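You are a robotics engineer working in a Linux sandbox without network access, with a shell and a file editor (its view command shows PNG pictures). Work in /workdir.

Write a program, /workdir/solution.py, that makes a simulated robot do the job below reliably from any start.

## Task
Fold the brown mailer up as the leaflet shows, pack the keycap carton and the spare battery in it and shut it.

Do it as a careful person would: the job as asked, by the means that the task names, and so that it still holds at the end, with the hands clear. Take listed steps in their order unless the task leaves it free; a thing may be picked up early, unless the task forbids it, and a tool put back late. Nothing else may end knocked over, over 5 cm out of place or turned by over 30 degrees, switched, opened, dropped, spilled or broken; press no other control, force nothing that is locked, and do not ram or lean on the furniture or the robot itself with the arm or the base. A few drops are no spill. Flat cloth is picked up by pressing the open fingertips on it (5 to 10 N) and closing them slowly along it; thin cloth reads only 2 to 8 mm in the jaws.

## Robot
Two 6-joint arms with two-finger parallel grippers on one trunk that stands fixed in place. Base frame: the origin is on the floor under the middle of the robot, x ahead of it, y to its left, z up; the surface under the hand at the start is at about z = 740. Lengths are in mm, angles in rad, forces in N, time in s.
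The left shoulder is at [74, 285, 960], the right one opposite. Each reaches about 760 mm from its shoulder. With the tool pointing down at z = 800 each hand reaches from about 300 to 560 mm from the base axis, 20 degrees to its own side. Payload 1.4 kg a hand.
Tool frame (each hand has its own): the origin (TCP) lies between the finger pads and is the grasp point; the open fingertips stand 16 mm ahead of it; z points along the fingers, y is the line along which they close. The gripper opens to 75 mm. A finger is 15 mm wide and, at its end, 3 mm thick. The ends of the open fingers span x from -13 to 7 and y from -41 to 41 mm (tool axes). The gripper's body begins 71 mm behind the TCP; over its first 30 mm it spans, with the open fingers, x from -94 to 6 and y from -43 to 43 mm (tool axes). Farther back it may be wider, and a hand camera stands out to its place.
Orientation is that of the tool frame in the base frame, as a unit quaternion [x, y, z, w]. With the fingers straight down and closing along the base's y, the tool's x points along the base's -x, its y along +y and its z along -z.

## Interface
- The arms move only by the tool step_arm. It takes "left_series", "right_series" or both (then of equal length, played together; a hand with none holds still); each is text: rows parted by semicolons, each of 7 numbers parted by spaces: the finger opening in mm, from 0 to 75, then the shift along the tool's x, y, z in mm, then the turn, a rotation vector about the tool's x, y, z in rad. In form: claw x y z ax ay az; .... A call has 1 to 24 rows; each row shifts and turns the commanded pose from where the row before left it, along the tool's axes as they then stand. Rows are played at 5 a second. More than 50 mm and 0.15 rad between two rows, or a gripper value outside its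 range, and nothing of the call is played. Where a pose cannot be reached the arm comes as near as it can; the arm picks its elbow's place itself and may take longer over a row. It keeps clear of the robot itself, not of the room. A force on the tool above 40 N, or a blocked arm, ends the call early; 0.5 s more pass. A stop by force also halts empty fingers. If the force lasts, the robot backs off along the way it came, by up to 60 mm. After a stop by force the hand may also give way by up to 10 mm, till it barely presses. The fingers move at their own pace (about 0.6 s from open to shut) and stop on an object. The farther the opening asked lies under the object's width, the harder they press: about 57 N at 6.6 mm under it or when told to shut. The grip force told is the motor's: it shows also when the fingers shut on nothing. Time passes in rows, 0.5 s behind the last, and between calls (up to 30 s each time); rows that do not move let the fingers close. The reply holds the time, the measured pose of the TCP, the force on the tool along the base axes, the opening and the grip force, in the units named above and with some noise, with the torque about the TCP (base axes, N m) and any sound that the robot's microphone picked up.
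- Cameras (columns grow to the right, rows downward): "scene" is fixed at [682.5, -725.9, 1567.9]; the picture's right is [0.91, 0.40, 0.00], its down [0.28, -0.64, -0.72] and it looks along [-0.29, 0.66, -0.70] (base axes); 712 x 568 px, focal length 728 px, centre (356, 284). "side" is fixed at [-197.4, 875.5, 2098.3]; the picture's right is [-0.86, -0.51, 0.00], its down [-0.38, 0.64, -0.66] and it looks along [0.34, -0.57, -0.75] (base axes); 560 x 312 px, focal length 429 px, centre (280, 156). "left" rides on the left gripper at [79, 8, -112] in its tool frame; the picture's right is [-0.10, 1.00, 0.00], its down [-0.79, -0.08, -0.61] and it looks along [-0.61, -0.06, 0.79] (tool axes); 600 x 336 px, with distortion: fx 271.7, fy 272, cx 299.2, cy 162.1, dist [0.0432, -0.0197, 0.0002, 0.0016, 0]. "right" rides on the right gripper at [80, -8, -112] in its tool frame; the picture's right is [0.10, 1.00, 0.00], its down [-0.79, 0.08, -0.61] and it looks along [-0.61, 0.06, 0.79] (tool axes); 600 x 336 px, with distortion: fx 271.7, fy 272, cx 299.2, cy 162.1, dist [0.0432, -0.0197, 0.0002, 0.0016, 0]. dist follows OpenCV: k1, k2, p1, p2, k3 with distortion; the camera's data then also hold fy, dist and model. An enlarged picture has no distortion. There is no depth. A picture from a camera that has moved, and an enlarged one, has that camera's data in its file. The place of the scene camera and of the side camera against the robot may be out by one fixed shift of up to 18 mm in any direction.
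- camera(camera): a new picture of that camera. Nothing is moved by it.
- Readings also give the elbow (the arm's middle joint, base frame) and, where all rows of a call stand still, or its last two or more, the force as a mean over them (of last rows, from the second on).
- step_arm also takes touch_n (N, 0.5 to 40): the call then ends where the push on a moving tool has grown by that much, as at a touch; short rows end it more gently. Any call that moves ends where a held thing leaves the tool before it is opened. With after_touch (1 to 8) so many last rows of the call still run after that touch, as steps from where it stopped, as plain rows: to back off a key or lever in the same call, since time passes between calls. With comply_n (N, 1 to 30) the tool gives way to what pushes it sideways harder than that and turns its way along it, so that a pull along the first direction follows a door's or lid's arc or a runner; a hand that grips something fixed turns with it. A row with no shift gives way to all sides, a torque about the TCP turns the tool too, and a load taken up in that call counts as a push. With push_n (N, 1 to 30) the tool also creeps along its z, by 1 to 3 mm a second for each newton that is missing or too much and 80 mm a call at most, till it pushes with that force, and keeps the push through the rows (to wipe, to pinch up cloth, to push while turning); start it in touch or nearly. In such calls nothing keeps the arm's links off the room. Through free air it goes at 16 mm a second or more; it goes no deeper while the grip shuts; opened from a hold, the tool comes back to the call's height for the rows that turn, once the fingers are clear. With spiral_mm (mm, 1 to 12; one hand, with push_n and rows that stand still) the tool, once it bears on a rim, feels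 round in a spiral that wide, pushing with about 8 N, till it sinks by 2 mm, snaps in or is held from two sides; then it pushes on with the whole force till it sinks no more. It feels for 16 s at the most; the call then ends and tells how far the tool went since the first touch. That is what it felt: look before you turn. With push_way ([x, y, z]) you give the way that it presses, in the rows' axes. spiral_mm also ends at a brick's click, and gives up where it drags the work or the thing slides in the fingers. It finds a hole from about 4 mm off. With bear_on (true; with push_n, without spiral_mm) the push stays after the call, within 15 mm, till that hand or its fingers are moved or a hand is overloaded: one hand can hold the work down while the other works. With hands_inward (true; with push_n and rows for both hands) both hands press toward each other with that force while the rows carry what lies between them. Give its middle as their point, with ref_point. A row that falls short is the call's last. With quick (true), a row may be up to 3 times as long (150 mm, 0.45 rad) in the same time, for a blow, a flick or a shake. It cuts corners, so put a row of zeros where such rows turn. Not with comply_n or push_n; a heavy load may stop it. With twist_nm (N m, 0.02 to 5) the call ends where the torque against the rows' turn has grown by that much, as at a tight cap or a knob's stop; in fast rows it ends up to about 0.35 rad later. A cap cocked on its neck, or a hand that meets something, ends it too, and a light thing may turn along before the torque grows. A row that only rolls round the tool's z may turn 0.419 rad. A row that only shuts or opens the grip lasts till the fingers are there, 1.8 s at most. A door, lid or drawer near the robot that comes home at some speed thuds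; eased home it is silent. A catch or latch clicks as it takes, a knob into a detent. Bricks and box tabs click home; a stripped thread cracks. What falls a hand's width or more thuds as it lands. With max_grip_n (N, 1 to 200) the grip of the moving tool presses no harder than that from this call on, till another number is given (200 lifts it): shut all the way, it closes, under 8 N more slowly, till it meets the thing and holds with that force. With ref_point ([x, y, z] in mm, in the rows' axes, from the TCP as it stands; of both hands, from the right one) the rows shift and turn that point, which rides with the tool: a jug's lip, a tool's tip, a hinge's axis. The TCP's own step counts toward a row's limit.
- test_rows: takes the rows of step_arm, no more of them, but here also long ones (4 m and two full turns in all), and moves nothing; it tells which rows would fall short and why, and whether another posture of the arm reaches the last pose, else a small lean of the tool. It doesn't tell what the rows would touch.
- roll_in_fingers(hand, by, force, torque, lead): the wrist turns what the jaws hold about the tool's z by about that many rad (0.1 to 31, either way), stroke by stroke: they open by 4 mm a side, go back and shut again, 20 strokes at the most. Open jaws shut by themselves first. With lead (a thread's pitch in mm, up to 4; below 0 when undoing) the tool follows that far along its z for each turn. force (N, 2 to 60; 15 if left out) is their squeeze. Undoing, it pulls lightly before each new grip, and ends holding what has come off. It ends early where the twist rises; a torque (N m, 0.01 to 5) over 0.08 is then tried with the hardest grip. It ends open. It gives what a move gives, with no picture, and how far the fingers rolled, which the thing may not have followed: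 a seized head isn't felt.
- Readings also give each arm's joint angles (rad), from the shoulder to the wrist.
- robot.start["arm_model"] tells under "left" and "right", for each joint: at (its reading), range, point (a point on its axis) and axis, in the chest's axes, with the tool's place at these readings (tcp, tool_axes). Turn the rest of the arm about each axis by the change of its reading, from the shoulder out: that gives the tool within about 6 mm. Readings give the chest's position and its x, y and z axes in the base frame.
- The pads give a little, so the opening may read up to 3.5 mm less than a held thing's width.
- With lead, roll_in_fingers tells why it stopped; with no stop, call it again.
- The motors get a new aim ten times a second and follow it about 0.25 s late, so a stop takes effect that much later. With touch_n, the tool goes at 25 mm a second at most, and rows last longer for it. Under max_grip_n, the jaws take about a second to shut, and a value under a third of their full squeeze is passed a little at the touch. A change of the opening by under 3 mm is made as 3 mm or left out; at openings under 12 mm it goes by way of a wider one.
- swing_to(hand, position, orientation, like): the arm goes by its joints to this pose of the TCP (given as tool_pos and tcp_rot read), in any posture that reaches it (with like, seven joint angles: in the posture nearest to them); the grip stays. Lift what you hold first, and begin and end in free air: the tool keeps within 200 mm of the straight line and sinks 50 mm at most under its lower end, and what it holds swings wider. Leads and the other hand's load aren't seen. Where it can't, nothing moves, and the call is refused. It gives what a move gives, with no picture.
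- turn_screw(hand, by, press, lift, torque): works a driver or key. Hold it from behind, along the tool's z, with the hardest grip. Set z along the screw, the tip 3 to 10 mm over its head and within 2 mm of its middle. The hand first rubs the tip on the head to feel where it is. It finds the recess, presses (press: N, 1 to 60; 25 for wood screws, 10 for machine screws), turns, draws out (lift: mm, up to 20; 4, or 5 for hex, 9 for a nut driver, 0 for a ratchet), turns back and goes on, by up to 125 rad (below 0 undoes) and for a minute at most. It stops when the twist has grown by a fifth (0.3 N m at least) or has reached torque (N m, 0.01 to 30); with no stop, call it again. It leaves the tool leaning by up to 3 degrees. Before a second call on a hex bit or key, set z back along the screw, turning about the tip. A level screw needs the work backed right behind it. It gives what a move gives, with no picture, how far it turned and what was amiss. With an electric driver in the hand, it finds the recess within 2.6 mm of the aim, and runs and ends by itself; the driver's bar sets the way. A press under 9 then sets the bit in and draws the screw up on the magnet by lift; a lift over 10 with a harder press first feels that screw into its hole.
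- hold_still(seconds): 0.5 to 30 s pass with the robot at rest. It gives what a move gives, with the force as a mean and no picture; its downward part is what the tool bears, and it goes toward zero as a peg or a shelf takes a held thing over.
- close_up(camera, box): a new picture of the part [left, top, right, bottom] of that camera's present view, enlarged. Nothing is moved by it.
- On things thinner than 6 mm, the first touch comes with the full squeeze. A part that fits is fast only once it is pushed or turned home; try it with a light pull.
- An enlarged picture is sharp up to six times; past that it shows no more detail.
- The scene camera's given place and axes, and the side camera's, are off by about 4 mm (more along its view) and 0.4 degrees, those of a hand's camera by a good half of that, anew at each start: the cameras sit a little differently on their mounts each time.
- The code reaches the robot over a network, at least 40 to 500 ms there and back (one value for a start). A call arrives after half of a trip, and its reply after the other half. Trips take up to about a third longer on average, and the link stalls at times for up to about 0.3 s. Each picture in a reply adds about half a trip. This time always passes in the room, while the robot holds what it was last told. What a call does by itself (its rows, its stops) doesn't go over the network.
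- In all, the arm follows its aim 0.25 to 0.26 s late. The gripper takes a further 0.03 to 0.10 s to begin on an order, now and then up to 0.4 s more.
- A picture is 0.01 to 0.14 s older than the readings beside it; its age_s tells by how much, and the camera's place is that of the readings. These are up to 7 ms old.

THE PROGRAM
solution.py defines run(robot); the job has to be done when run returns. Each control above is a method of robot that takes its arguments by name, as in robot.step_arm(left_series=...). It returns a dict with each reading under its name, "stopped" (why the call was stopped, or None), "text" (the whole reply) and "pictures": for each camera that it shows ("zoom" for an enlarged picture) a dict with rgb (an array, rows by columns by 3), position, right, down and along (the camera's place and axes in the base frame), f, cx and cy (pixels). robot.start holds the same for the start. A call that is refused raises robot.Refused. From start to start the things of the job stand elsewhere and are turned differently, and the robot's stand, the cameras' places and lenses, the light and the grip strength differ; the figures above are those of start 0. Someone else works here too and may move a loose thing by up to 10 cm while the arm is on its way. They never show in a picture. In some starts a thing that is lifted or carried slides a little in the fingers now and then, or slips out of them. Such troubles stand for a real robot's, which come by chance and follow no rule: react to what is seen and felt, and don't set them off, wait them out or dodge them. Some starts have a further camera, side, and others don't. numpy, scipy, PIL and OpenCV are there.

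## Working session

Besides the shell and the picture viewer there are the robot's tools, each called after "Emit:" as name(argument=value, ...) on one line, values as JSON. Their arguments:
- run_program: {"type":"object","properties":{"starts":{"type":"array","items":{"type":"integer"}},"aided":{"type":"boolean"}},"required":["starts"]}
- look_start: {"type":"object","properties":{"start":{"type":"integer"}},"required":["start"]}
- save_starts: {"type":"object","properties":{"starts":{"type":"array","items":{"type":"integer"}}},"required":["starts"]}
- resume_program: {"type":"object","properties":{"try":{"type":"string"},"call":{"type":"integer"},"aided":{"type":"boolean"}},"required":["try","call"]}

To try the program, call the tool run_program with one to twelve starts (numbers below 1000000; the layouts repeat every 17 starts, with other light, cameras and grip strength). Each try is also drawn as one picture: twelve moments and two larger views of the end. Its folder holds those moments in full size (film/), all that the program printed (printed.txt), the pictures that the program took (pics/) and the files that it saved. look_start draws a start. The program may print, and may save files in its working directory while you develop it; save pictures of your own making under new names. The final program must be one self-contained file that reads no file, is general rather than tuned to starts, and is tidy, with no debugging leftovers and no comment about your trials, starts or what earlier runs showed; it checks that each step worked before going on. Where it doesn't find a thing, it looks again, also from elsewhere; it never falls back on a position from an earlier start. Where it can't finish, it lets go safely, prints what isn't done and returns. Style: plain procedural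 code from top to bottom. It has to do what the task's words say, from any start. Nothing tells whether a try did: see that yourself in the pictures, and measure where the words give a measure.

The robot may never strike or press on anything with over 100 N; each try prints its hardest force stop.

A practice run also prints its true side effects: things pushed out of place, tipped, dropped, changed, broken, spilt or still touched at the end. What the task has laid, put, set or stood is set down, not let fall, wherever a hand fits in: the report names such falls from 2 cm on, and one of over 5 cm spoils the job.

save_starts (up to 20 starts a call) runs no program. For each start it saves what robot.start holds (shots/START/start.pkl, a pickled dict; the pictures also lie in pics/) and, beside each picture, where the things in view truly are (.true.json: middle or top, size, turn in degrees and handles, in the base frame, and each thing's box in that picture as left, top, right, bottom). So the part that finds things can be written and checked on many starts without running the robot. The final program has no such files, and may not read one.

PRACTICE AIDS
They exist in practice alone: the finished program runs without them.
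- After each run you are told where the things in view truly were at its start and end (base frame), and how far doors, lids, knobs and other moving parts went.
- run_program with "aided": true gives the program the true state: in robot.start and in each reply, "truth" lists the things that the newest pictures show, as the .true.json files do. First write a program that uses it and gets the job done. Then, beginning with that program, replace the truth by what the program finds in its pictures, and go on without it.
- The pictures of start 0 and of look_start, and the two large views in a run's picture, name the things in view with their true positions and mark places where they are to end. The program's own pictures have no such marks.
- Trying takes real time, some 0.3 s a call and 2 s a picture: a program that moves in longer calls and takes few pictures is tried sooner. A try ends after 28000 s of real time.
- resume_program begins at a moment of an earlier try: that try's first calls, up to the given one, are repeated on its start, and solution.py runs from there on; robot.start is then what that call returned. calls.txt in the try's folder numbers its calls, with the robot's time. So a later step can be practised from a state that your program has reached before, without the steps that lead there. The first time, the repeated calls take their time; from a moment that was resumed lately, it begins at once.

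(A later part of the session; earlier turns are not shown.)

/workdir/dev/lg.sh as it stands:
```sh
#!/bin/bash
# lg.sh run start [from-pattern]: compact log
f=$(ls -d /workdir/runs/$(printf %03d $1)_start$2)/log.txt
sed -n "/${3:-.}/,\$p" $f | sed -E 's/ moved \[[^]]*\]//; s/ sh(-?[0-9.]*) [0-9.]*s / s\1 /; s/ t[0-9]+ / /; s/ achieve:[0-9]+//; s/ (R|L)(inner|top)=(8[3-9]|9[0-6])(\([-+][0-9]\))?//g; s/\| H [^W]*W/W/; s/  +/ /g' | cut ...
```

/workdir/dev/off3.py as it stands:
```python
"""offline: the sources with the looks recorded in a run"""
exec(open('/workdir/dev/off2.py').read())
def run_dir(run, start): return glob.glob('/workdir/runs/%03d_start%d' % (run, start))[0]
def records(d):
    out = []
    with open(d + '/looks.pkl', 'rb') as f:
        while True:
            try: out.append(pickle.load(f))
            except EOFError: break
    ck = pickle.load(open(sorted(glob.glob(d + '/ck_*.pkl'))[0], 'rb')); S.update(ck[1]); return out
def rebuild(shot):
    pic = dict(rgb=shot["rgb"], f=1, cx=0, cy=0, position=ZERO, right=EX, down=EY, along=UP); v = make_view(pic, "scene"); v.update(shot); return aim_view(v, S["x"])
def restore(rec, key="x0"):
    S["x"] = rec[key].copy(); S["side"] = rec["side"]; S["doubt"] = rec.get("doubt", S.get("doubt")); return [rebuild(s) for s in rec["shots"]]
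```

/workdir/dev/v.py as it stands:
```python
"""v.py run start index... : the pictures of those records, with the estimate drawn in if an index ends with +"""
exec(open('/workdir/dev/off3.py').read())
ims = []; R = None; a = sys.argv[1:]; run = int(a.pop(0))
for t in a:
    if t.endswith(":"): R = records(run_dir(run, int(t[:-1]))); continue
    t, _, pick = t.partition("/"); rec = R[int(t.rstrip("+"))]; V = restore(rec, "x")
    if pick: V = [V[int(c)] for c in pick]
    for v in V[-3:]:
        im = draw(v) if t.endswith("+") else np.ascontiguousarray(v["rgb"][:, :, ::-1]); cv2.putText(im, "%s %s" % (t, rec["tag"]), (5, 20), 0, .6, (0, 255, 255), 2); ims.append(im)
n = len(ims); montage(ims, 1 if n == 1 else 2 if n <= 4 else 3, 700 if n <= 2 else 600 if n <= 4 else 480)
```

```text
truly, at the start (base frame, mm): brown mailer middle [399.0, -141.0, 741.0], turned -43.0 degrees; keycap carton middle [491.0, -503.0, 748.0], turned -152.0 degrees; brown mailer inside top [402.0, -138.0, 743.0], turned -43.0 degrees; spare battery middle [358.0, 290.0, 749.0], turned 21.0 degrees; brown mailer left inner wall middle [262.0, -15.0, 741.0], turned to 0.0 degrees (shut 90.0, open 0.0); brown mailer left wall top middle [287.0, -37.0, 741.0], turned to 0.0 degrees (shut 90.0, open 0.0); brown mailer left outer wall middle [312.0, -60.0, 741.0], turned to -0.0 degrees (shut 90.0, open 0.0); brown mailer left back ear middle [375.0, -6.0, 741.0], turned to 0.0 degrees (shut 90.0, open 0.0); brown mailer left lid wing middle [440.0, 50.0, 741.0], turned to 0.0 degrees (shut 90.0, open 0.0); brown mailer left front ear middle [263.0, -128.0, 741.0], turned to -0.0 degrees (shut 90.0, open 0.0); brown mailer back wall middle [457.0, -78.0, 741.0], turned to -0.0 degrees (shut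 90.0, open 0.0); brown mailer lid middle [513.0, -17.0, 741.0], turned to -0.0 degrees (shut 90.0, open 0.0); brown mailer front wall middle [342.0, -203.0, 741.0], turned to 0.0 degrees (shut 90.0, open 0.0); brown mailer tuck flap middle [566.0, 41.0, 741.0], turned to -0.0 degrees (shut 90.0, open 0.0); brown mailer right back ear middle [536.0, -153.0, 741.0], turned to 0.0 degrees (shut 90.0, open 0.0); brown mailer right lid wing middle [586.0, -84.0, 741.0], turned to 0.0 degrees (shut 90.0, open 0.0)
truly, at the end (base frame, mm): brown mailer middle [382.0, -1.0, 741.0], turned -91.0 degrees; keycap carton middle [383.0, -27.0, 751.0], turned -90.0 degrees; brown mailer inside top [386.0, -1.0, 743.0], turned -91.0 degrees; spare battery middle [383.0, 49.0, 752.0], turned 2.0 degrees; brown mailer left wall top middle [383.0, 84.0, 803.0], turned to 89.0 degrees (shut 90.0, open 0.0); brown mailer right wall top middle [381.0, -86.0, 803.0], turned to 86.5 degrees (shut 90.0, open 0.0); brown mailer left lid wing middle [457.0, 98.0, 852.0], turned to 0.1 degrees (shut 90.0, open 0.0); brown mailer right lid wing middle [454.0, -101.0, 852.0], turned to 1.4 degrees (shut 90.0, open 0.0); brown mailer left front ear middle [353.0, 84.0, 771.0], turned to 89.5 degrees (shut 90.0, open 0.0); brown mailer left outer wall middle [383.0, 88.0, 772.0], turned to 89.5 degrees (shut 90.0, open 0.0); brown mailer left inner wall middle [383.0, 80.0, 773.0], turned to 90.3 degrees (shut 90.0, open 0.0); brown mailer right front ear middle [351.0, -86.0, 771.0], turned to 89.5 degrees (shut 90.0, open 0.0); brown mailer right outer wall middle [381.0, -90.0, 772.0], turned to 89.5 degrees (shut 90.0, open 0.0); brown mailer right inner wall middle [382.0, -82.0, 773.0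], turned to 92.8 degrees (shut 90.0, open 0.0); brown mailer left back ear middle [414.0, 84.0, 771.0], turned to 89.5 degrees (shut 90.0, open 0.0); brown mailer right back ear middle [412.0, -86.0, 771.0], turned to 89.5 degrees (shut 90.0, open 0.0)
truly, parts that move: brown mailer left inner wall turns from 90 (shut) to 0 (open) degrees: 0 at the start, -0.3 to 112.2 on the way, 90.3 at the end; brown mailer left wall top turns from 90 (shut) to 0 (open) degrees: 0 at the start, -0.2 to 98.9 on the way, 89 at the end; brown mailer left outer wall turns from 90 (shut) to 0 (open) degrees: -0 at the start, -0.2 to 90.4 on the way, 89.5 at the end; brown mailer left back ear turns from 90 (shut) to 0 (open) degrees: 0 at the start, -26.9 to 158.2 on the way, 89.5 at the end; brown mailer left lid wing turns from 90 (shut) to 0 (open) degrees: 0 at the start, 0 to 0.2 on the way, 0.1 at the end; brown mailer left front ear turns from 90 (shut) to 0 (open) degrees: -0 at the start, -19.6 to 164.2 on the way, 89.5 at the end; brown mailer back wall turns from 90 (shut) to 0 (open) degrees: -0 at the start, -0 to 146.1 on the way, 89.4 at the end; brown mailer lid turns from 90 (shut) to 0 (open) degrees: -0 at the start, -43.8 to 14.1 on the way, -20.2 at the end

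start 33: the program ran to its end; ended at 887 s after 475 calls; force stops 1, the hardest at 40 N; side effects: none; picture: runs/090_start33/film.png
truly, at the start (base frame, mm): brown mailer middle [351.0, -102.0, 741.0], turned -50.0 degrees; keycap carton middle [431.0, -441.0, 748.0], turned -159.0 degrees; brown mailer inside top [354.0, -99.0, 743.0], turned -50.0 degrees; spare battery middle [260.0, 241.0, 749.0], turned -159.0 degrees; brown mailer left back ear middle [345.0, 35.0, 741.0], turned to 0.0 degrees (shut 90.0, open 0.0); brown mailer left lid wing middle [416.0, 82.0, 741.0], turned to 0.0 degrees (shut 90.0, open 0.0); brown mailer left wall top middle [253.0, 15.0, 741.0], turned to 0.0 degrees (shut 90.0, open 0.0); brown mailer left inner wall middle [231.0, 41.0, 741.0], turned to 0.0 degrees (shut 90.0, open 0.0); brown mailer left outer wall middle [274.0, -11.0, 741.0], turned to -0.0 degrees (shut 90.0, open 0.0); brown mailer back wall middle [416.0, -47.0, 741.0], turned to -0.0 degrees (shut 90.0, open 0.0); brown mailer lid middle [479.0, 6.0, 741.0], turned to -0.0 degrees (shut 90.0, open 0.0); brown mailer front wall middle [287.0, -156.0, 741.0], turned to 0.0 degrees (shut 90.0, open 0.0); brown mailer left front ear middle [218.0, -72.0, 741.0], turned to -0.0 degrees (shut 90.0, open 0.0); brown mailer right front ear middle [357.0, -238.0, 741.0], turned to -0.0 degrees (shut 90.0, open 0.0); brown mailer tuck flap middle [540.0, 57.0, 741.0], turned to -0.0 degrees (shut 90.0, open 0.0); brown mailer right outer wall middle [428.0, -193.0, 741.0], turned to -0.0 degrees (shut 90.0, open 0.0)
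truly, at the end (base frame, mm): brown mailer middle [373.0, 0.0, 741.0], turned -96.0 degrees; keycap carton middle [377.0, -21.0, 751.0], turned -96.0 degrees; brown mailer inside top [377.0, 0.0, 743.0], turned -96.0 degrees; spare battery middle [379.0, 51.0, 752.0], turned 176.0 degrees; brown mailer right wall top middle [364.0, -85.0, 802.0], turned to 90.6 degrees (shut 90.0, open 0.0); brown mailer left wall top middle [381.0, 85.0, 802.0], turned to 91.4 degrees (shut 90.0, open 0.0); brown mailer right lid wing middle [366.0, -77.0, 778.0], turned to 89.9 degrees (shut 90.0, open 0.0); brown mailer right outer wall middle [364.0, -88.0, 772.0], turned to 89.5 degrees (shut 90.0, open 0.0); brown mailer left lid wing middle [381.0, 77.0, 778.0], turned to 90.3 degrees (shut 90.0, open 0.0); brown mailer right inner wall middle [365.0, -81.0, 772.0], turned to 88.7 degrees (shut 90.0, open 0.0); brown mailer left front ear middle [351.0, 88.0, 771.0], turned to 89.5 degrees (shut 90.0, open 0.0); brown mailer left outer wall middle [381.0, 88.0, 772.0], turned to 89.5 degrees (shut 90.0, open 0.0); brown mailer right front ear middle [334.0, -81.0, 771.0], turned to 89.5 degrees (shut 90.0, open 0.0); brown mailer left inner wall middle [381.0, 81.0, 772.0], turned to 88.0 degrees (shut 90.0, open 0.0); brown mailer right back ear middle [394.0, -87.0, 770.0], turned to 89.5 degrees (shut 90.0, open 0.0); brown mailer left back ear middle [411.0, 82.0, 770.0], turned to 89.5 degrees (shut 90.0, open 0.0)
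truly, parts that move: brown mailer left back ear turns from 90 (shut) to 0 (open) degrees: 0 at the start, -29.7 to 155.3 on the way, 89.5 at the end; brown mailer left lid wing turns from 90 (shut) to 0 (open) degrees: 0 at the start, 0 to 157.7 on the way, 90.3 at the end; brown mailer left wall top turns from 90 (shut) to 0 (open) degrees: 0 at the start, -0.5 to 99 on the way, 91.4 at the end; brown mailer left inner wall turns from 90 (shut) to 0 (open) degrees: 0 at the start, -0.8 to 112 on the way, 88 at the end; brown mailer left outer wall turns from 90 (shut) to 0 (open) degrees: -0 at the start, -0.1 to 90.4 on the way, 89.5 at the end; brown mailer back wall turns from 90 (shut) to 0 (open) degrees: -0 at the start, -0 to 147.5 on the way, 91 at the end; brown mailer lid turns from 90 (shut) to 0 (open) degrees: -0 at the start, -42.8 to 91.5 on the way, 91.5 at the end; brown mailer front wall turns from 90 (shut) to 0 (open) degrees: 0 at the start, 0 to 145.1 on the way, 89.4 at the end
```

```bash
cd /workdir; W=150 dev/lg.sh 90 20 'front wall' | head -24; echo ------; W=170 dev/lg.sh 90 31 'carton pack' | grep -v "^ look" | head -16;  W=170 dev/lg.sh 90 31 'carton pack' | tail -3
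```

```text
== achieve fold the front wall R #104 t172
 look9 #113 raise_front:1070 s0.43 box [334 -57 -96] err [-2.4 -0.3 0. ] front=-0 W 40 -48 64 (-1.0 2.0 -3.5) g62 lag -15 40 15
fold the front wall: the front wall's edge slipped off the finger
 lag [ 2. -3. -1.] [ 1. -1. 4.]
 look10 #119 s0.51 box [335 -59 -96] err [-1.4 -2.1 -0.1] Rfe=0 front=-0 Lfe=0 
 look11 #128 raise_front:1070 s0.42 box [334 -58 -96] err [-2. -1.1 0.1] front=-0 W 41 -48 65 (-1.3 2.3 -4.5) g62 lag -14 40 15
fold the front wall: the front wall's edge slipped off the finger
 lag [ 3. -0. -0.] [-2. -2. 4.]
 look12 #134 s0.54 box [335 -58 -96] err [-0.8 -0.9 -0. ] Rfe=0 front=-0 Lfe=0 
 look13 #143 raise_front:1070 s0.43 box [333 -57 -96] err [-2.6 -0.5 0.1] front=0 W 41 -49 65 (-2.0 3.0 -5.9) g62 lag -14 40 16
fold the front wall: the front wall's edge slipped off the finger
 look14 #149 s0.51 box [335 -58 -96] err [-0.3 -0.7 0. ] Rfe=0 front=0 Lfe=0 
 look15 #158 raise_front:1070 s0.43 box [333 -57 -96] err [-2.6 -1.5 0.1] front=0 W 42 -49 66 (-2.2 3.3 -6.5) g62 lag -13 39 17
fold the front wall: the front wall's edge slipped off the finger
 lag [ 1. -1. -1.] [-1. -0. 5.]
 look16 #164 s0.51 box [334 -58 -96] err [-1.5 -1.8 0. ] Rfe=0 front=0 Lfe=0 
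Stopped: could not fold the front wall. Not done: the front and back walls, the ears, the side walls, packing, shutting the lid.
 peek17 #169 end box [-2 0] -0 W 116 -20 153 (0.1 1.0 -3.0) g8 lag 1 0 3
done calls 169 real 439
------
== handle carton pack #273 t554
 item26 #275 locate:1341 carton [ 488. -501.7 28. ] clar 0.97 err [ 0.5 1.6 -0.3] z 8 tilt 0 
 item28 #285 pack:1461 carton [373.1 -25. 89. ] clar 0.67 err [-0.4 2.4 0.7] z 98 tilt 1 
 item30 #298 pack:1469 carton [379.2 -29.2 89. ] clar 0.51 err [-0.3 0.1 -0.3] z 11 tilt 0 
 item33 #307 locate:1341 carton [379.2 -29.2 88. ] clar 0.55 err [-0.3 0.1 -1.3] z 11 tilt 0 
 item35 #316 pack:1461 carton [380.2 -26.6 89. ] clar 0.50 err [ 0.7 1.7 -0.3] z 23 tilt 0 
 item37 #328 pack:1469 carton [381.1 -28. 89. ] clar 0.50 err [-0.3 1.3 -0.3] z 11 tilt 0 
 item40 #337 locate:1341 carton [381.1 -28. 90. ] clar 0.48 err [-0.3 1.3 0.7] z 11 tilt 0 
 item42 #346 pack:1461 carton [382.4 -28.8 90. ] clar 0.50 err [ 0.9 -0.4 -0.3] z 21 tilt 0 
 item44 #356 pack:1469 carton [379.5 -30.3 88. ] clar 0.50 err [-0. 0. -0.3] z 11 tilt 0 
 lag [-2. 3. -4.] [-2. -1. -2.]
 item47 #365 locate:1341 carton [379.5 -28.9 88. ] clar 0.49 err [-0. 1.4 -0.3] z 11 tilt 0 
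 item49 #374 pack:1461 carton [379.2 -29.2 89. ] clar 0.50 err [-0.3 -0.9 0.7] z 22 tilt 0 
 item51 #386 pack:1469 carton [379.4 -28.1 89. ] clar 0.52 err [-0.1 -1.7 -0.3] z 11 tilt 0 
 item54 #395 locate:1341 carton [379.4 -26.8 88. ] clar 0.53 err [-0.1 -0.4 -1.3] z 11 tilt 0 
 item56 #404 pack:1461 carton [379.3 -26.5 90. ] clar 0.49 err [-0.1 -1.2 0.7] z 21 tilt 0 
Stopped: could not put the carton in its place. Not done: packing, shutting the lid.
 peek95 #581 end box [-1 -1] +0 Lbe=90 W 113 -24 143 (0.1 -0.7 1.6) g8 lag -0 -3 -2
done calls 581 real 1260
```

```bash
cd /workdir; W=150 dev/lg.sh 90 22 'battery pack' | head -12; echo ------; W=170 dev/lg.sh 90 23 'carton pack' | head -14; echo -----; W=150 dev/lg.sh 90 27 'slide_mailer 17' | grep -v "^ lag\|anchored" | head -40
```

```text
== handle battery pack #267 t501
 item22 #269 locate:1341 battery [506. 245.2 -9. ] clar 0.01 err [ 2.7 53.5 -83.3] z 9 tilt 0 
 item23 #274 locate:1341 battery [513.7 177. -7. ] clar 0.00 err [ 10.4 -14.7 -81.3] z 9 tilt 0 
 item24 #279 locate:1341 battery [533. 209. 91.] clar 0.01 err [29.7 17.3 16.7] z 9 tilt 0 
 item25 #284 locate:1341 battery [537.7 167. 129. ] clar 0.00 err [ 34.4 -24.7 54.7] z 9 tilt 0 
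moving the battery: the battery does not show clearly
 look26 #294 handle:1413 s0.63 box [378 0 267] err [ 0.2 -0.7 -0.3] 
 item27 #296 locate:1341 battery [503.1 188.3 73. ] clar 0.32 err [-0.2 -3.4 -1.3] z 9 tilt 0 
 item28 #301 locate:1341 battery [503. 187.7 74. ] clar 0.36 err [-0.3 -4. -0.3] z 9 tilt 0 
 item29 #306 locate:1341 battery [503. 187.7 71. ] clar 0.35 err [-0.3 -4. -3.3] z 9 tilt 0 
 item30 #311 locate:1341 battery [503.1 187.6 73. ] clar 0.33 err [-0.2 -4.1 -1.3] z 9 tilt 0 
moving the battery: the battery does not show clearly
------
== handle carton pack #295 t571
 item29 #297 locate:1341 carton [ 522.3 -302. 30. ] clar 0.94 err [7.3 4.9 0.2] z 8 tilt 0 
 look30 #309 pack:1461 s-0.33 box [ 298 -142 -91] err [ -33.4 -331. 45.7] lid=-17(-7) 
 item31 #309 pack:1461 carton [380.6 -25.9 93. ] clar 0.81 err [-0.4 -2.9 2.2] z 100 tilt 1 
 look32 #325 pack:1469 s-0.32 box [ 299 -185 -90] err [ -32.2 -373.9 45.7] front=89(-4) back=90(+4) lid=-18(-6) 
 item33 #325 pack:1469 carton [ 296. -166. 88.] clar 0.49 err [ 2.1 -6. -0.8] z 8 tilt 0 
 look34 #330 handle:1413 s-0.30 box [ 299 -165 -90] err [ -31.7 -353.5 45.9] front=89(-5) back=90(+4) lid=-21(-5) 
== achieve fold the lid's wing R #330 t616
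fold the lid's wing: the right arm cannot reach
 look35 #335 s-0.19 box [ 299 -169 -91] err [ -31.8 -357.4 45.4] Rwing=0(+39) front=89(-5) back=90(+4) lid=-21(+42) 
fold the lid's wing: the right arm cannot reach
 look36 #340 s-0.19 box [ 300 -169 -90] err [ -30.8 -357.4 46.2] Rwing=0(+62) front=89(-6) back=90(+4) lid=-21(+42) 
fold the lid's wing: the right arm cannot reach
 look37 #345 s-0.14 box [ 303 -182 -89] err [ -28.2 -370.1 47.4] Rwing=0(+95) front=89(-5) back=90(+3) lid=-21(+39) 
-----
```

```bash
cd /workdir; W=150 dev/lg.sh 90 27 | grep -v "^ lag\|anchored" | head -44; python3 dev/v.py 90 22: 22 27 23: 28/2 29 30/2 30/1; W=170 dev/lg.sh 90 23 'battery pack' | head -8
```

```text
== survey #0 t0
 box [514.8 129.7 13.4] off [-5.2 0.7 0.4] joints [-0. -0.1 -0.3 0.1 -0.4 0.9] [ 0. -0.3 -0.1 -0.2 -1. -0.6] items [171.7 439.3 56. ] [554. -88. 154.]
== handle battery put_aside #27 t46
== handle carton put_aside #27 t46
 item0 #29 locate:1341 carton [552. -86. 154.] clar 0.88 err [-0.8 2.3 -0.4] z 8 tilt 0 
 item1 #43 locate:1341 carton [ 632. -210. -1.] clar 0.76 err [ 2.2 2.3 -1.4] z 8 tilt 0 
 look2 #48 handle:1413 s0.71 box [515 130 13] err [-0. 0.3 0. ] 
 look3 #51 make_room:1698 s0.70 box [515 130 13] err [-0. 0.3 0. ] 
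== slide_mailer 17 #51 t81
 look4 #62 slide_mailer:977 s0.69 box [485 49 13] err [ 0.9 -0.3 -0.7] 
 look5 #72 slide_mailer:977 s0.67 box [464 -14 12] err [ 1.3 -0.8 -0. ] 
 look6 #83 slide_mailer:977 s0.70 box [435 -25 -19] err [ 1.3 0.4 -0.3] 
 look7 #94 slide_mailer:977 s0.69 box [411 -11 -48] err [ 1. -0. -0.5] 
 #98 stopped in row 3 (left hand): the force on the tool passed its limit at 40 N (the readings are from after the stop); the commanded pose is now th
sliding the mailer: stopped in row 3 (left hand): the force on the tool passed its limit at 40 N (the readings are from after the stop); the commanded
 look8 #107 slide_mailer:977 s0.63 box [401 9 -62] err [ 1.1 -0.1 -0.6] 
 look9 #118 slide_mailer:977 s0.69 box [385 32 -76] err [ 0.5 -0.5 -0.6] 
 look10 #129 slide_mailer:977 s0.70 box [413 -3 -81] err [ 0.2 -0.3 -0.6] 
 look11 #140 slide_mailer:977 s0.71 box [415 -3 -82] err [ 1. 0.2 -0.6] 
 look12 #151 slide_mailer:977 s0.73 box [413 -4 -83] err [ 0.3 0.1 -0.2] 
 look13 #162 slide_mailer:977 s0.72 box [413 -6 -83] err [ 0.5 0.1 -0.7] 
 look14 #173 slide_mailer:977 s0.71 box [396 -7 -88] err [ 1.1 0.2 -0.4] 
 look15 #184 slide_mailer:977 s0.70 box [386 -6 -89] err [ 0.2 0.3 -0.7] 
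== achieve fold the front wall R #184 t321
 look16 #195 slide_mailer:977 s0.74 box [369 -11 -96] err [ 0.4 0.4 -0.5] 
 look17 #204 raise_front:1070 s0.34 box [370 -12 -94] err [-2.1 1.4 -1.9] front=54 W 64 -86 46 (-1.3 5.2 0.1) g62 lag 9 2 -3
 look18 #213 s0.70 box [373 -13 -93] err [ 0.7 1. -0.1] Lfe=-9 front=86 Rfe=-9(+7) 
== achieve fold the back wall R #213 t388
fold the back wall: the right arm cannot reach
 look19 #220 s0.73 box [373 -13 -93] err [ 1. -0.2 -0.1] Lbe=0 back=0 Rbe=0 front=72 Rfe=-9(+7) 
fold the back wall: the right arm cannot reach
 look20 #227 s0.66 box [373 -14 -93] err [ 1.1 -0.5 -0.1] Lbe=0 back=0 Rbe=0 front=71(+22) Rfe=-9(+7) 
fold the back wall: the right arm cannot reach
 look21 #234 s0.64 box [373 -14 -93] err [ 1.1 -0.6 -0.1] Lbe=0 back=0 Rbe=0 Lfe=-9(+3) front=71(+22) Rfe=-9(+6) 
fold the back wall: the right arm cannot reach
 look22 #241 s0.65 box [373 -14 -93] err [ 1.2 0.2 -0. ] Lbe=0 back=0 Rbe=0 Lfe=-9(+3) front=70(+23) Rfe=-9(+6) 
Stopped: could not fold the back wall. Not done: the front and back walls, the ears, the side walls, packing, shutting the lid.
 peek23 #246 end box [ 0 -1] +0 W 114 -22 144 (0.1 -0.1 0.4) g8 lag -0 -1 -1
done calls 246 real 659
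== handle battery pack #262 t535
 item23 #264 locate:1341 battery [373.3 328.7 1. ] clar 0.75 err [-3.7 -1.4 0.2] z 9 tilt 0 
 look24 #276 pack:1461 s0.68 box [386 1 -89] err [-0.7 -2.1 0.4] front=89(+2) 
 item25 #276 pack:1461 battery [385.2 48.5 3. ] clar 0.67 err [ 0.3 -1.6 0.2] z 97 tilt 10 
 look26 #290 pack:1469 s0.67 box [386 1 -89] err [-0.8 -2.1 0.4] 
 item27 #290 pack:1469 battery [388. 49.1 2. ] clar 0.65 err [-1. -2. -1.8] z 12 tilt 0 
 look28 #295 handle:1413 s0.67 box [387 1 -89] err [-0.3 -2.3 0.3] 
== handle carton pack #295 t571
```

View /workdir/pics/v.png

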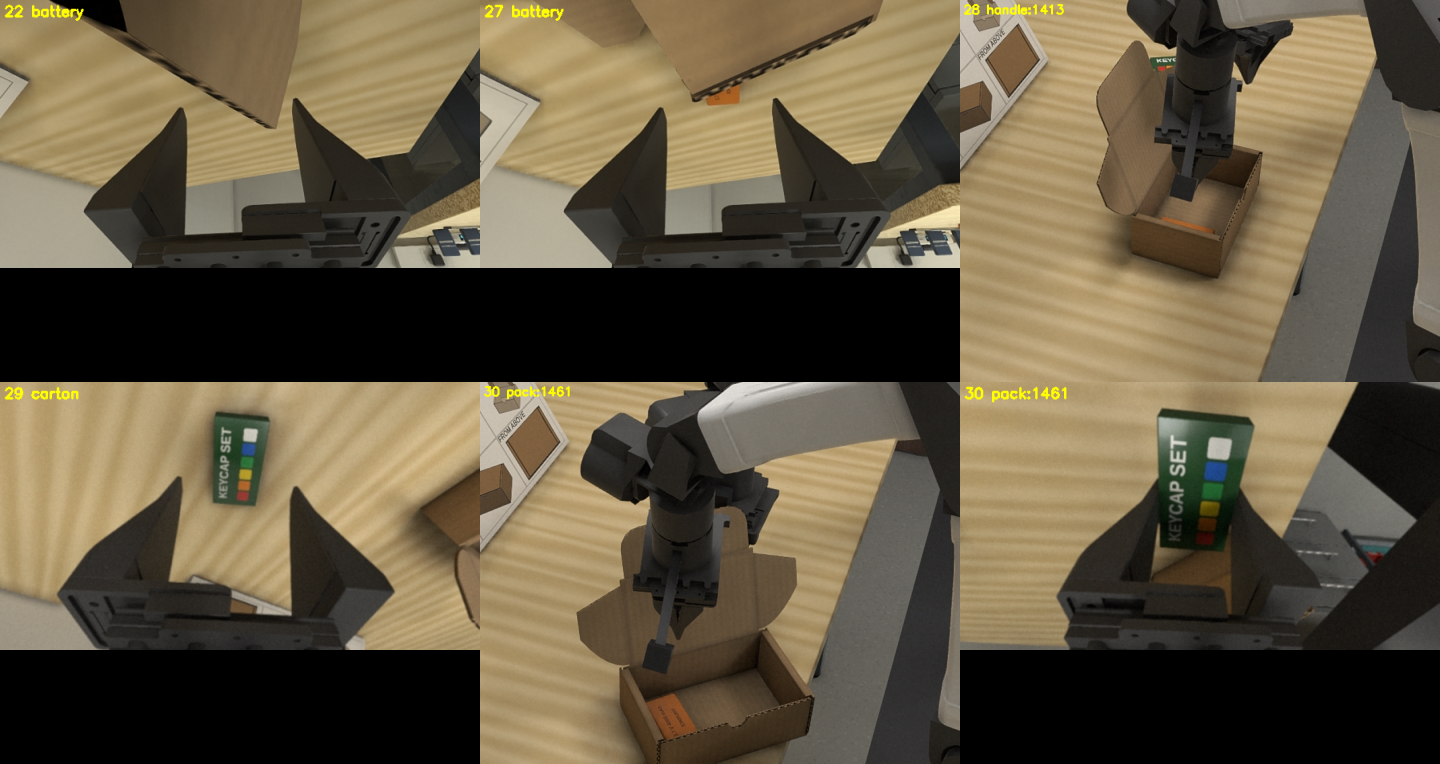

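```bash
cd /workdir; wc -l src/*.py; cat src/a_base.py
```

```text
  380 src/a_base.py
   72 src/b_model.py
  247 src/c_see.py
  172 src/d_look.py
  111 src/e_table.py
  288 src/f_fold.py
  201 src/g_pack.py
  152 src/h_shut.py
  118 src/i_run.py
 1741 total
"""Fold the brown mailer, pack the keycap carton and the spare battery in it and shut it.

Lengths are in mm, forces in N and angles in degrees, except joint angles (rad). The mailer's frame has its origin
under the middle of its floor, X along the floor's long side and Y toward the lid. Work is described for the right
end of the mailer and mirrored for the left end: the "work" hand is the one at that end, the other one is "hold".
"""
from contextlib import suppress

import cv2
import numpy as np
from scipy.spatial import cKDTree
from scipy.spatial.transform import Rotation

HANDS = ("left", "right")
TABLE = 740.0
EX, EY, UP = np.eye(3)
ZERO = np.zeros(3)
TIP = np.array([0.0, 0.0, 16.0])
JOINTS = [0, 1, 3, 4, 5, 6]
STIFFNESS = np.array([80.0, 80.0, 80.0, 10.0, 10.0, 10.0])
FRICTION_LAG = np.radians([0.3, 0.67, 0.6, 0.4, 0.43, 0.36])
GEAR_PLAY = np.radians([0.15, 0.1, 0.1, 0.4, 0.2, 0.07])
GEAR_FLEX = np.radians([0.05, 0.05, 0.12, 0.3, 0.4, 0.3])
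AS_DRAWN = np.zeros(6)

S = {}


class Trouble(Exception):
    """A step did not go as planned."""


# ---------------------------------------------------------------- geometry

def unit(v):
    return np.asarray(v, float) / np.linalg.norm(v)


def cos_sin(angle):
    return np.cos(np.radians(angle)), np.sin(np.radians(angle))


def heading(angle):
    return np.array([*cos_sin(angle), 0.0])


def wrap(angle, period=360):
    return (angle + period / 2) % period - period / 2


def cross(a, b):
    a, b = np.asarray(a, float), np.asarray(b, float)
    return a[..., [1, 2, 0]] * b[..., [2, 0, 1]] - a[..., [2, 0, 1]] * b[..., [1, 2, 0]]


def rot(vector):
    return cv2.Rodrigues(np.asarray(vector, float))[0]


def turn(axis, angle):
    return rot(unit(axis) * np.radians(angle))


def rotvec(R):
    return Rotation.from_matrix(R).as_rotvec()


def frame(z, x):
    z = unit(z)
    x = unit(x - z * np.dot(x, z))
    return np.column_stack([x, cross(z, x), z])


def tilt(R, toward, angle):
    return turn(cross(UP, toward), angle) @ R


def ori(roll, lean_x=0, lean_y=0):
    """The tool pointing down with its camera toward the heading roll, then its wrist leant toward +X and +Y."""
    R = frame(-UP, heading(roll))
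    lean = np.tan(np.radians([lean_x, lean_y, 0]))
    return tilt(R, lean, np.degrees(np.arctan(np.linalg.norm(lean)))) if lean.any() else R


def fingertip(R, toward, off):
    """In tool axes, the point beside the tip's middle on the side that faces toward."""
    return TIP + [0, np.sign(R[:, 1] @ toward) * off, 0]


# ---------------------------------------------------------------- arms

def load_arm(start, h):
    model, chest = start["arm_model"][h], np.array(start["chest position"])
    u, _, v = np.linalg.svd(np.array(model["tool_axes"]).T)
    limits = np.array(model["range"])[JOINTS]
    limits[2, 0] += 0.15
    return dict(at=np.array(model["at"])[JOINTS], limits=limits, points=np.array(model["point"])[JOINTS] + chest,
                axes=[unit(model["axis"][j]) for j in JOINTS], p=np.array(model["tcp"]) + chest, R=u @ v)


def chain(h, q, foot=None):
    """The tool's pose, and a point on and the direction of each joint's axis; foot shifts and turns the whole arm."""
    arm, foot = S["arm"][h], S["x"][SLOT[h]:SLOT[h] + 6] if foot is None else foot
    R, points, axes = rot(np.radians(foot[3:])), [], []
    t = foot[:3] + arm["points"][0] - R @ arm["points"][0]
    for point, axis, angle in zip(arm["points"], arm["axes"], q - arm["at"]):
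        points.append(R @ point + t)
        axes.append(R @ axis)
        Q = rot(axis * angle)
        R, t = R @ Q, t + R @ (point - Q @ point)
    return R @ arm["p"] + t, R @ arm["R"], np.array(points), np.array(axes)


def fk(h, q, foot=None):
    return chain(h, q, foot)[:2]


def ik(h, p, R, q, rounds=40, foot=None):
    limits = S["arm"][h]["limits"]
    for _ in range(rounds):
        now_p, now_R, points, axes = chain(h, q, foot)
        miss = np.r_[p - now_p, 200 * rotvec(R @ now_R.T)]
        if np.linalg.norm(miss) < 0.02:
            break
        J = np.vstack([cross(axes, now_p - points).T, 200 * axes.T])
        step = np.linalg.solve(J.T @ J + 20 * np.eye(6), J.T @ miss)
        q = np.clip(q + step * min(1, 0.5 / max(np.abs(step).max(), 1e-9)), limits[:, 0], limits[:, 1])
    return q, np.linalg.norm(miss)


def levers(h, q, at):
    """Joint torque (N m) for each newton at the tool point at."""
    p, R, points, axes = chain(h, q)
    return cross(axes, (p + R @ at - points) / 1000)


def call(control, **arguments):
    reply = getattr(S["robot"], control)(**arguments)
    S["read"].update(reply)
    S["clicks"] += str(reply.get("heard") or "").count("click")
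    return reply


def read_pose(h):
    return np.array(S["read"][h + "_tool_pos"]), Rotation.from_quat(S["read"][h + "_tcp_rot"]).as_matrix()


def read_joints(h):
    return ik(h, *read_pose(h), np.array(S["read"][h + "_joint angles"])[JOINTS], foot=AS_DRAWN)[0]


def offsets(h):
    return np.radians(S["x"][SLOT[h] + 6:SLOT[h] + 12])


def sag(h, q):
    """How far the links give way behind their motors, under their weight and the hand's push."""
    _, R, points, axes = chain(h, q)
    middles = [(points[1] + points[2]) / 2, (points[2] + points[3]) / 2, points[3], points[4], points[5] + 30 * R[:, 2]]
    torque = -levers(h, q, TIP) @ S["push"][h]
    for last, (middle, newtons) in enumerate(zip(middles, (12, 10, 4, 4, 7)), 2):
        torque[:last] -= (cross(axes, middle - points) @ UP)[:last] * newtons / 1000
    return GEAR_FLEX * torque + GEAR_PLAY * np.tanh(torque / 0.06 - S["slide"][h] * [3, 0, 0, 0, 0, 3])


def true_joints(h):
    q = read_joints(h)
    return q + offsets(h) + sag(h, q)


def gap(role):
    return S["read"][hand(role) + "_grip_width"]


def resync(h):
    S["slide"][h], S["trim"][h], S["push"][h] = np.zeros(6), np.zeros(6), ZERO
    S["q"][h] = S["aim"][h] = true_joints(h)
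    S["sent"][h], S["command"][h] = read_joints(h), read_pose(h)


def hand(role):
    return role if role in HANDS else HANDS[(S["side"] > 0) == (role == "work")]


def work_axes():
    return S["frame"][1] * [S["side"], 1, 1]


def use_frame(pose=None):
    """Waypoints are given from now on in this frame; without one, in the mailer's as it was last seen."""
    pose = S["x"][BOX:BOX + 3] if pose is None else pose
    S["frame"] = np.array([pose[0], pose[1], TABLE]), turn(UP, pose[2])


def spot(p, R, grip=None, at=TIP, push=ZERO, **pace):
    """A waypoint in the base frame: the tool point at is at p and pushes on what it touches with the force push."""
    return dict(p=np.array(p, float), R=R, grip=grip, at=np.array(at, float), push=np.array(push, float), **pace)


def way(p, R, grip=None, at=TIP, push=ZERO, **pace):
    """The same in the mailer's frame, mirrored while the left end is worked on."""
    B, mirror = work_axes(), np.array([1, S["side"], 1])
    return spot(S["frame"][0] + B @ p, B @ R * mirror, grip, at * mirror, B @ push, **pace)


def tip(h, at=TIP):
    p, R = fk(h, true_joints(h))
    return p + R @ at


def where(role, at=TIP):
    return work_axes().T @ (tip(hand(role), at) - S["frame"][0])


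def pushing(role):
    """The force that the fingertips put on what they touch, from how far the soft joints give way."""
    h = hand(role)
    q = read_joints(h)
    give = (S["sent"][h] - FRICTION_LAG * S["slide"][h] - q) / FRICTION_LAG
    J = levers(h, q, TIP) / (STIFFNESS * FRICTION_LAG)[:, None]
    return work_axes().T @ np.linalg.lstsq(J, give, rcond=None)[0]


def straight(h, ways, mm):
    """Joint angles, push and grip for each row of straight lines through the waypoints."""
    track, q, push, grip = [], S["q"][h], S["push"][h], S["grip"][h]
    for w in ways:
        new_grip = grip if w["grip"] is None else w["grip"]
        at = w["at"] + EY * np.sign(w["at"][1]) * (grip - new_grip) / 2 * w.get("on_pad", False)
        p, R = fk(h, q)
        p, swing = p + R @ at, rotvec(w["R"] @ R.T)
        rows = w.get("rows") or int(np.ceil(max(
            np.linalg.norm(w["p"] - p) / w.get("mm", mm) - 0.05, np.linalg.norm(swing) / 0.11,
            np.linalg.norm(w["push"] - push) / 4, abs(new_grip - grip) / 25, 1)))
        for t in np.arange(1, rows + 1) / rows:
            row_R, row_at = rot(swing * t) @ R, at + (w["at"] - at) * t
            q, miss = ik(h, p + (w["p"] - p) * t - row_R @ row_at, row_R, q)
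            if miss > 6:
                raise Trouble("the %s arm cannot reach" % h)
            row_push = push + (w["push"] - push) * t
            track.append((q, levers(h, q, row_at) @ row_push / STIFFNESS + S["trim"][h], grip + (new_grip - grip) * t, row_push))
        push, grip = w["push"], new_grip
    return track


def send(poses, **options):
    """Plays rows of (position, axes, grip); tells why they stopped, if they did."""
    for first in range(0, len(next(iter(poses.values()))), 24):
        series = {}
        for h, rows in poses.items():
            text = []
            for p, R, grip in rows[first:first + 24]:
                old_p, old_R = S["command"][h]
                text.append("%.1f %.3f %.3f %.3f %.5f %.5f %.5f" % (grip, *old_R.T @ (p - old_p), *rotvec(old_R.T @ R)))
                S["command"][h], S["grip"][h] = (p, R), grip
            series[h + "_series"] = ";".join(text)
        try:
            reply = call("step_arm", **series, **options)
        except S["robot"].Refused as refusal:
            return str(refusal)
        if reply["stopped"] or "out of reach" in reply["text"]:
            return reply["stopped"] or "out of reach"
    return None


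def play(tracks, **options):
    """Commands the joints beyond their goals by what friction and the wanted push will take away."""
    count, poses = max(map(len, tracks.values())), {h: [] for h in tracks}
    idle = {h: [(S["q"][h], S["aim"][h] - S["q"][h], S["grip"][h], S["push"][h])] for h in HANDS}
    rows = [{h: track[min(k, len(track) - 1)] for h, track in {**idle, **tracks}.items()} for k in range(count)]
    for row in rows:
        legs = {}
        for h in tracks:
            (q, give, grip, push), limits = row[h], S["arm"][h]["limits"]
            S["slide"][h] = np.clip(S["slide"][h] + (q + give - S["aim"][h]) / 0.002, -1, 1)
            S["q"][h], S["aim"][h], S["push"][h] = q, q + give, push
            motors = q + give + FRICTION_LAG * S["slide"][h] - offsets(h) - sag(h, q)
            S["sent"][h] = np.clip(motors, limits[:, 0] + 0.01, limits[:, 1] - 0.01)
            (p0, R0), (p1, R1) = (poses[h][-1] if poses[h] else S["command"][h])[:2], fk(h, S["sent"][h], AS_DRAWN)
            legs[h] = p0, R0, p1 - p0, rotvec(R1 @ R0.T), grip
        parts = int(np.ceil(max(max(np.linalg.norm(leg[2]) / 48, np.linalg.norm(leg[3]) / 0.145, 1) for leg in legs.values())))
        for h, (p0, R0, shift, swing, grip) in legs.items():
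            poses[h] += [(p0 + shift * t, rot(swing * t) @ R0, grip) for t in np.arange(1, parts + 1) / parts]
    stop = send(poses, **options)
    if stop:
        S["adrift"] = True
        for h in HANDS:
            resync(h)
        count = np.argmin([sum(np.linalg.norm(row[h][0] - S["q"][h]) for h in HANDS) for row in rows])
    S["trail"] += rows[:count]
    if stop and "held thing" in stop and not S["carrying"]:
        play({h: [row[h] for row in rows[count:]] for h in HANDS}, **options)
    elif stop:
        raise Trouble(stop)


def back_out():
    """Both hands go back along the way they came since their last rest, without pushing."""
    rows = [{h: (S["q"][h], None, S["grip"][h]) for h in HANDS}]
    for row in S["trail"][::-1]:
        if any(abs(row[h][0] - rows[-1][h][0]).max() > 0.02 or abs(row[h][2] - rows[-1][h][2]) > 5 for h in HANDS):
            rows.append(row)
    play({h: [(row[h][0], np.zeros(6), row[h][2], ZERO) for row in rows] for h in HANDS})


def move(mm=30, options={}, **ways):
    """Straight lines through the waypoints given for each hand."""
    play({hand(role): straight(hand(role), path, mm) for role, path in ways.items()}, **options)


def trim(h, gain=0.7):
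    """From now on the joints are commanded farther by a part of what they have fallen short."""
    S["trim"][h] = S["trim"][h] + gain * (S["q"][h] - true_joints(h))


def settle(h, w):
    """To a waypoint in free air, making up for what the soft joints fall short; gives that extra."""
    for _ in range(3):
        p, R = fk(h, S["q"][h])
        extra = np.clip(p + R @ TIP - tip(h), -12, 12)
        move(10, **{h: [dict(w, p=w["p"] + extra)]})
        if np.linalg.norm(w["p"] - tip(h)) < 1.5:
            break
    return extra


def lift_off():
    """Each hand sets down what it still holds, opens a little and rises, as far as it will go."""
    for h in HANDS:
        S["trim"][h], R = np.zeros(6), fk(h, S["q"][h])[1]
        if S["grip"][h] == 0 and gap(h) > 30:
            with suppress(Trouble):
                move(8, **{h: [spot([*tip(h)[:2], TABLE + 5], R)]})
        p = tip(h)
        with suppress(Trouble):
            move(15, **{h: [spot(p, R, min(75, gap(h) + 8), rows=3), spot([*p[:2], max(p[2], TABLE + 140)], R)]})


def anchor():
    """A stop leaves the commanded poses slightly unknown; this sets them anew."""
    for h in HANDS * S["adrift"]:
        p, R = S["command"][h]
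        with suppress(S["robot"].Refused):
            call("swing_to", hand=h, position=p.tolist(), orientation=Rotation.from_matrix(R).as_quat().tolist(), like=S["read"][h + "_joint angles"])
    S["adrift"] = False


def posture(h, w):
    """Joint angles for a waypoint, with the elbow up, and by how much they miss it."""
    arm = S["arm"][h]
    out = w["p"] - arm["points"][0]
    guess = np.array([np.arctan2(out[1], out[0]) * arm["axes"][0][2], 0.8, 1.5, 0.7, 1.57, 0])
    return ik(h, w["p"] - w["R"] @ w["at"], w["R"], guess, 100)


def swing(**goals):
    """To one waypoint for each hand, turning the joints evenly, but without sinking on the way."""
    tracks = {}
    for role, w in goals.items():
        h = hand(role)
        q, miss = posture(h, w)
        if miss > 6:
            raise Trouble("the %s arm cannot reach" % h)
        along = np.linspace(S["q"][h], q, 9)
        poses = [fk(h, a) for a in along]
        length = max(max(np.linalg.norm(a[0] - b[0]) / 40, np.linalg.norm(rotvec(a[1].T @ b[1])) / 0.125) for a, b in zip(poses, poses[1:]))
        grip = S["grip"][h] if w["grip"] is None else w["grip"]
        tracks[h] = []
        for t in np.linspace(0, 1, int(8 * length) + 2)[1:]:
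            between = S["q"][h] + (q - S["q"][h]) * t
            p, R = fk(h, between)
            p[2] = max(p[2], poses[0][0][2] * (1 - t) + poses[-1][0][2] * t)
            tracks[h].append((ik(h, p, R, between)[0], np.zeros(6), grip, ZERO))
    play(tracks)


def wait(seconds):
    call("hold_still", seconds=seconds)
```

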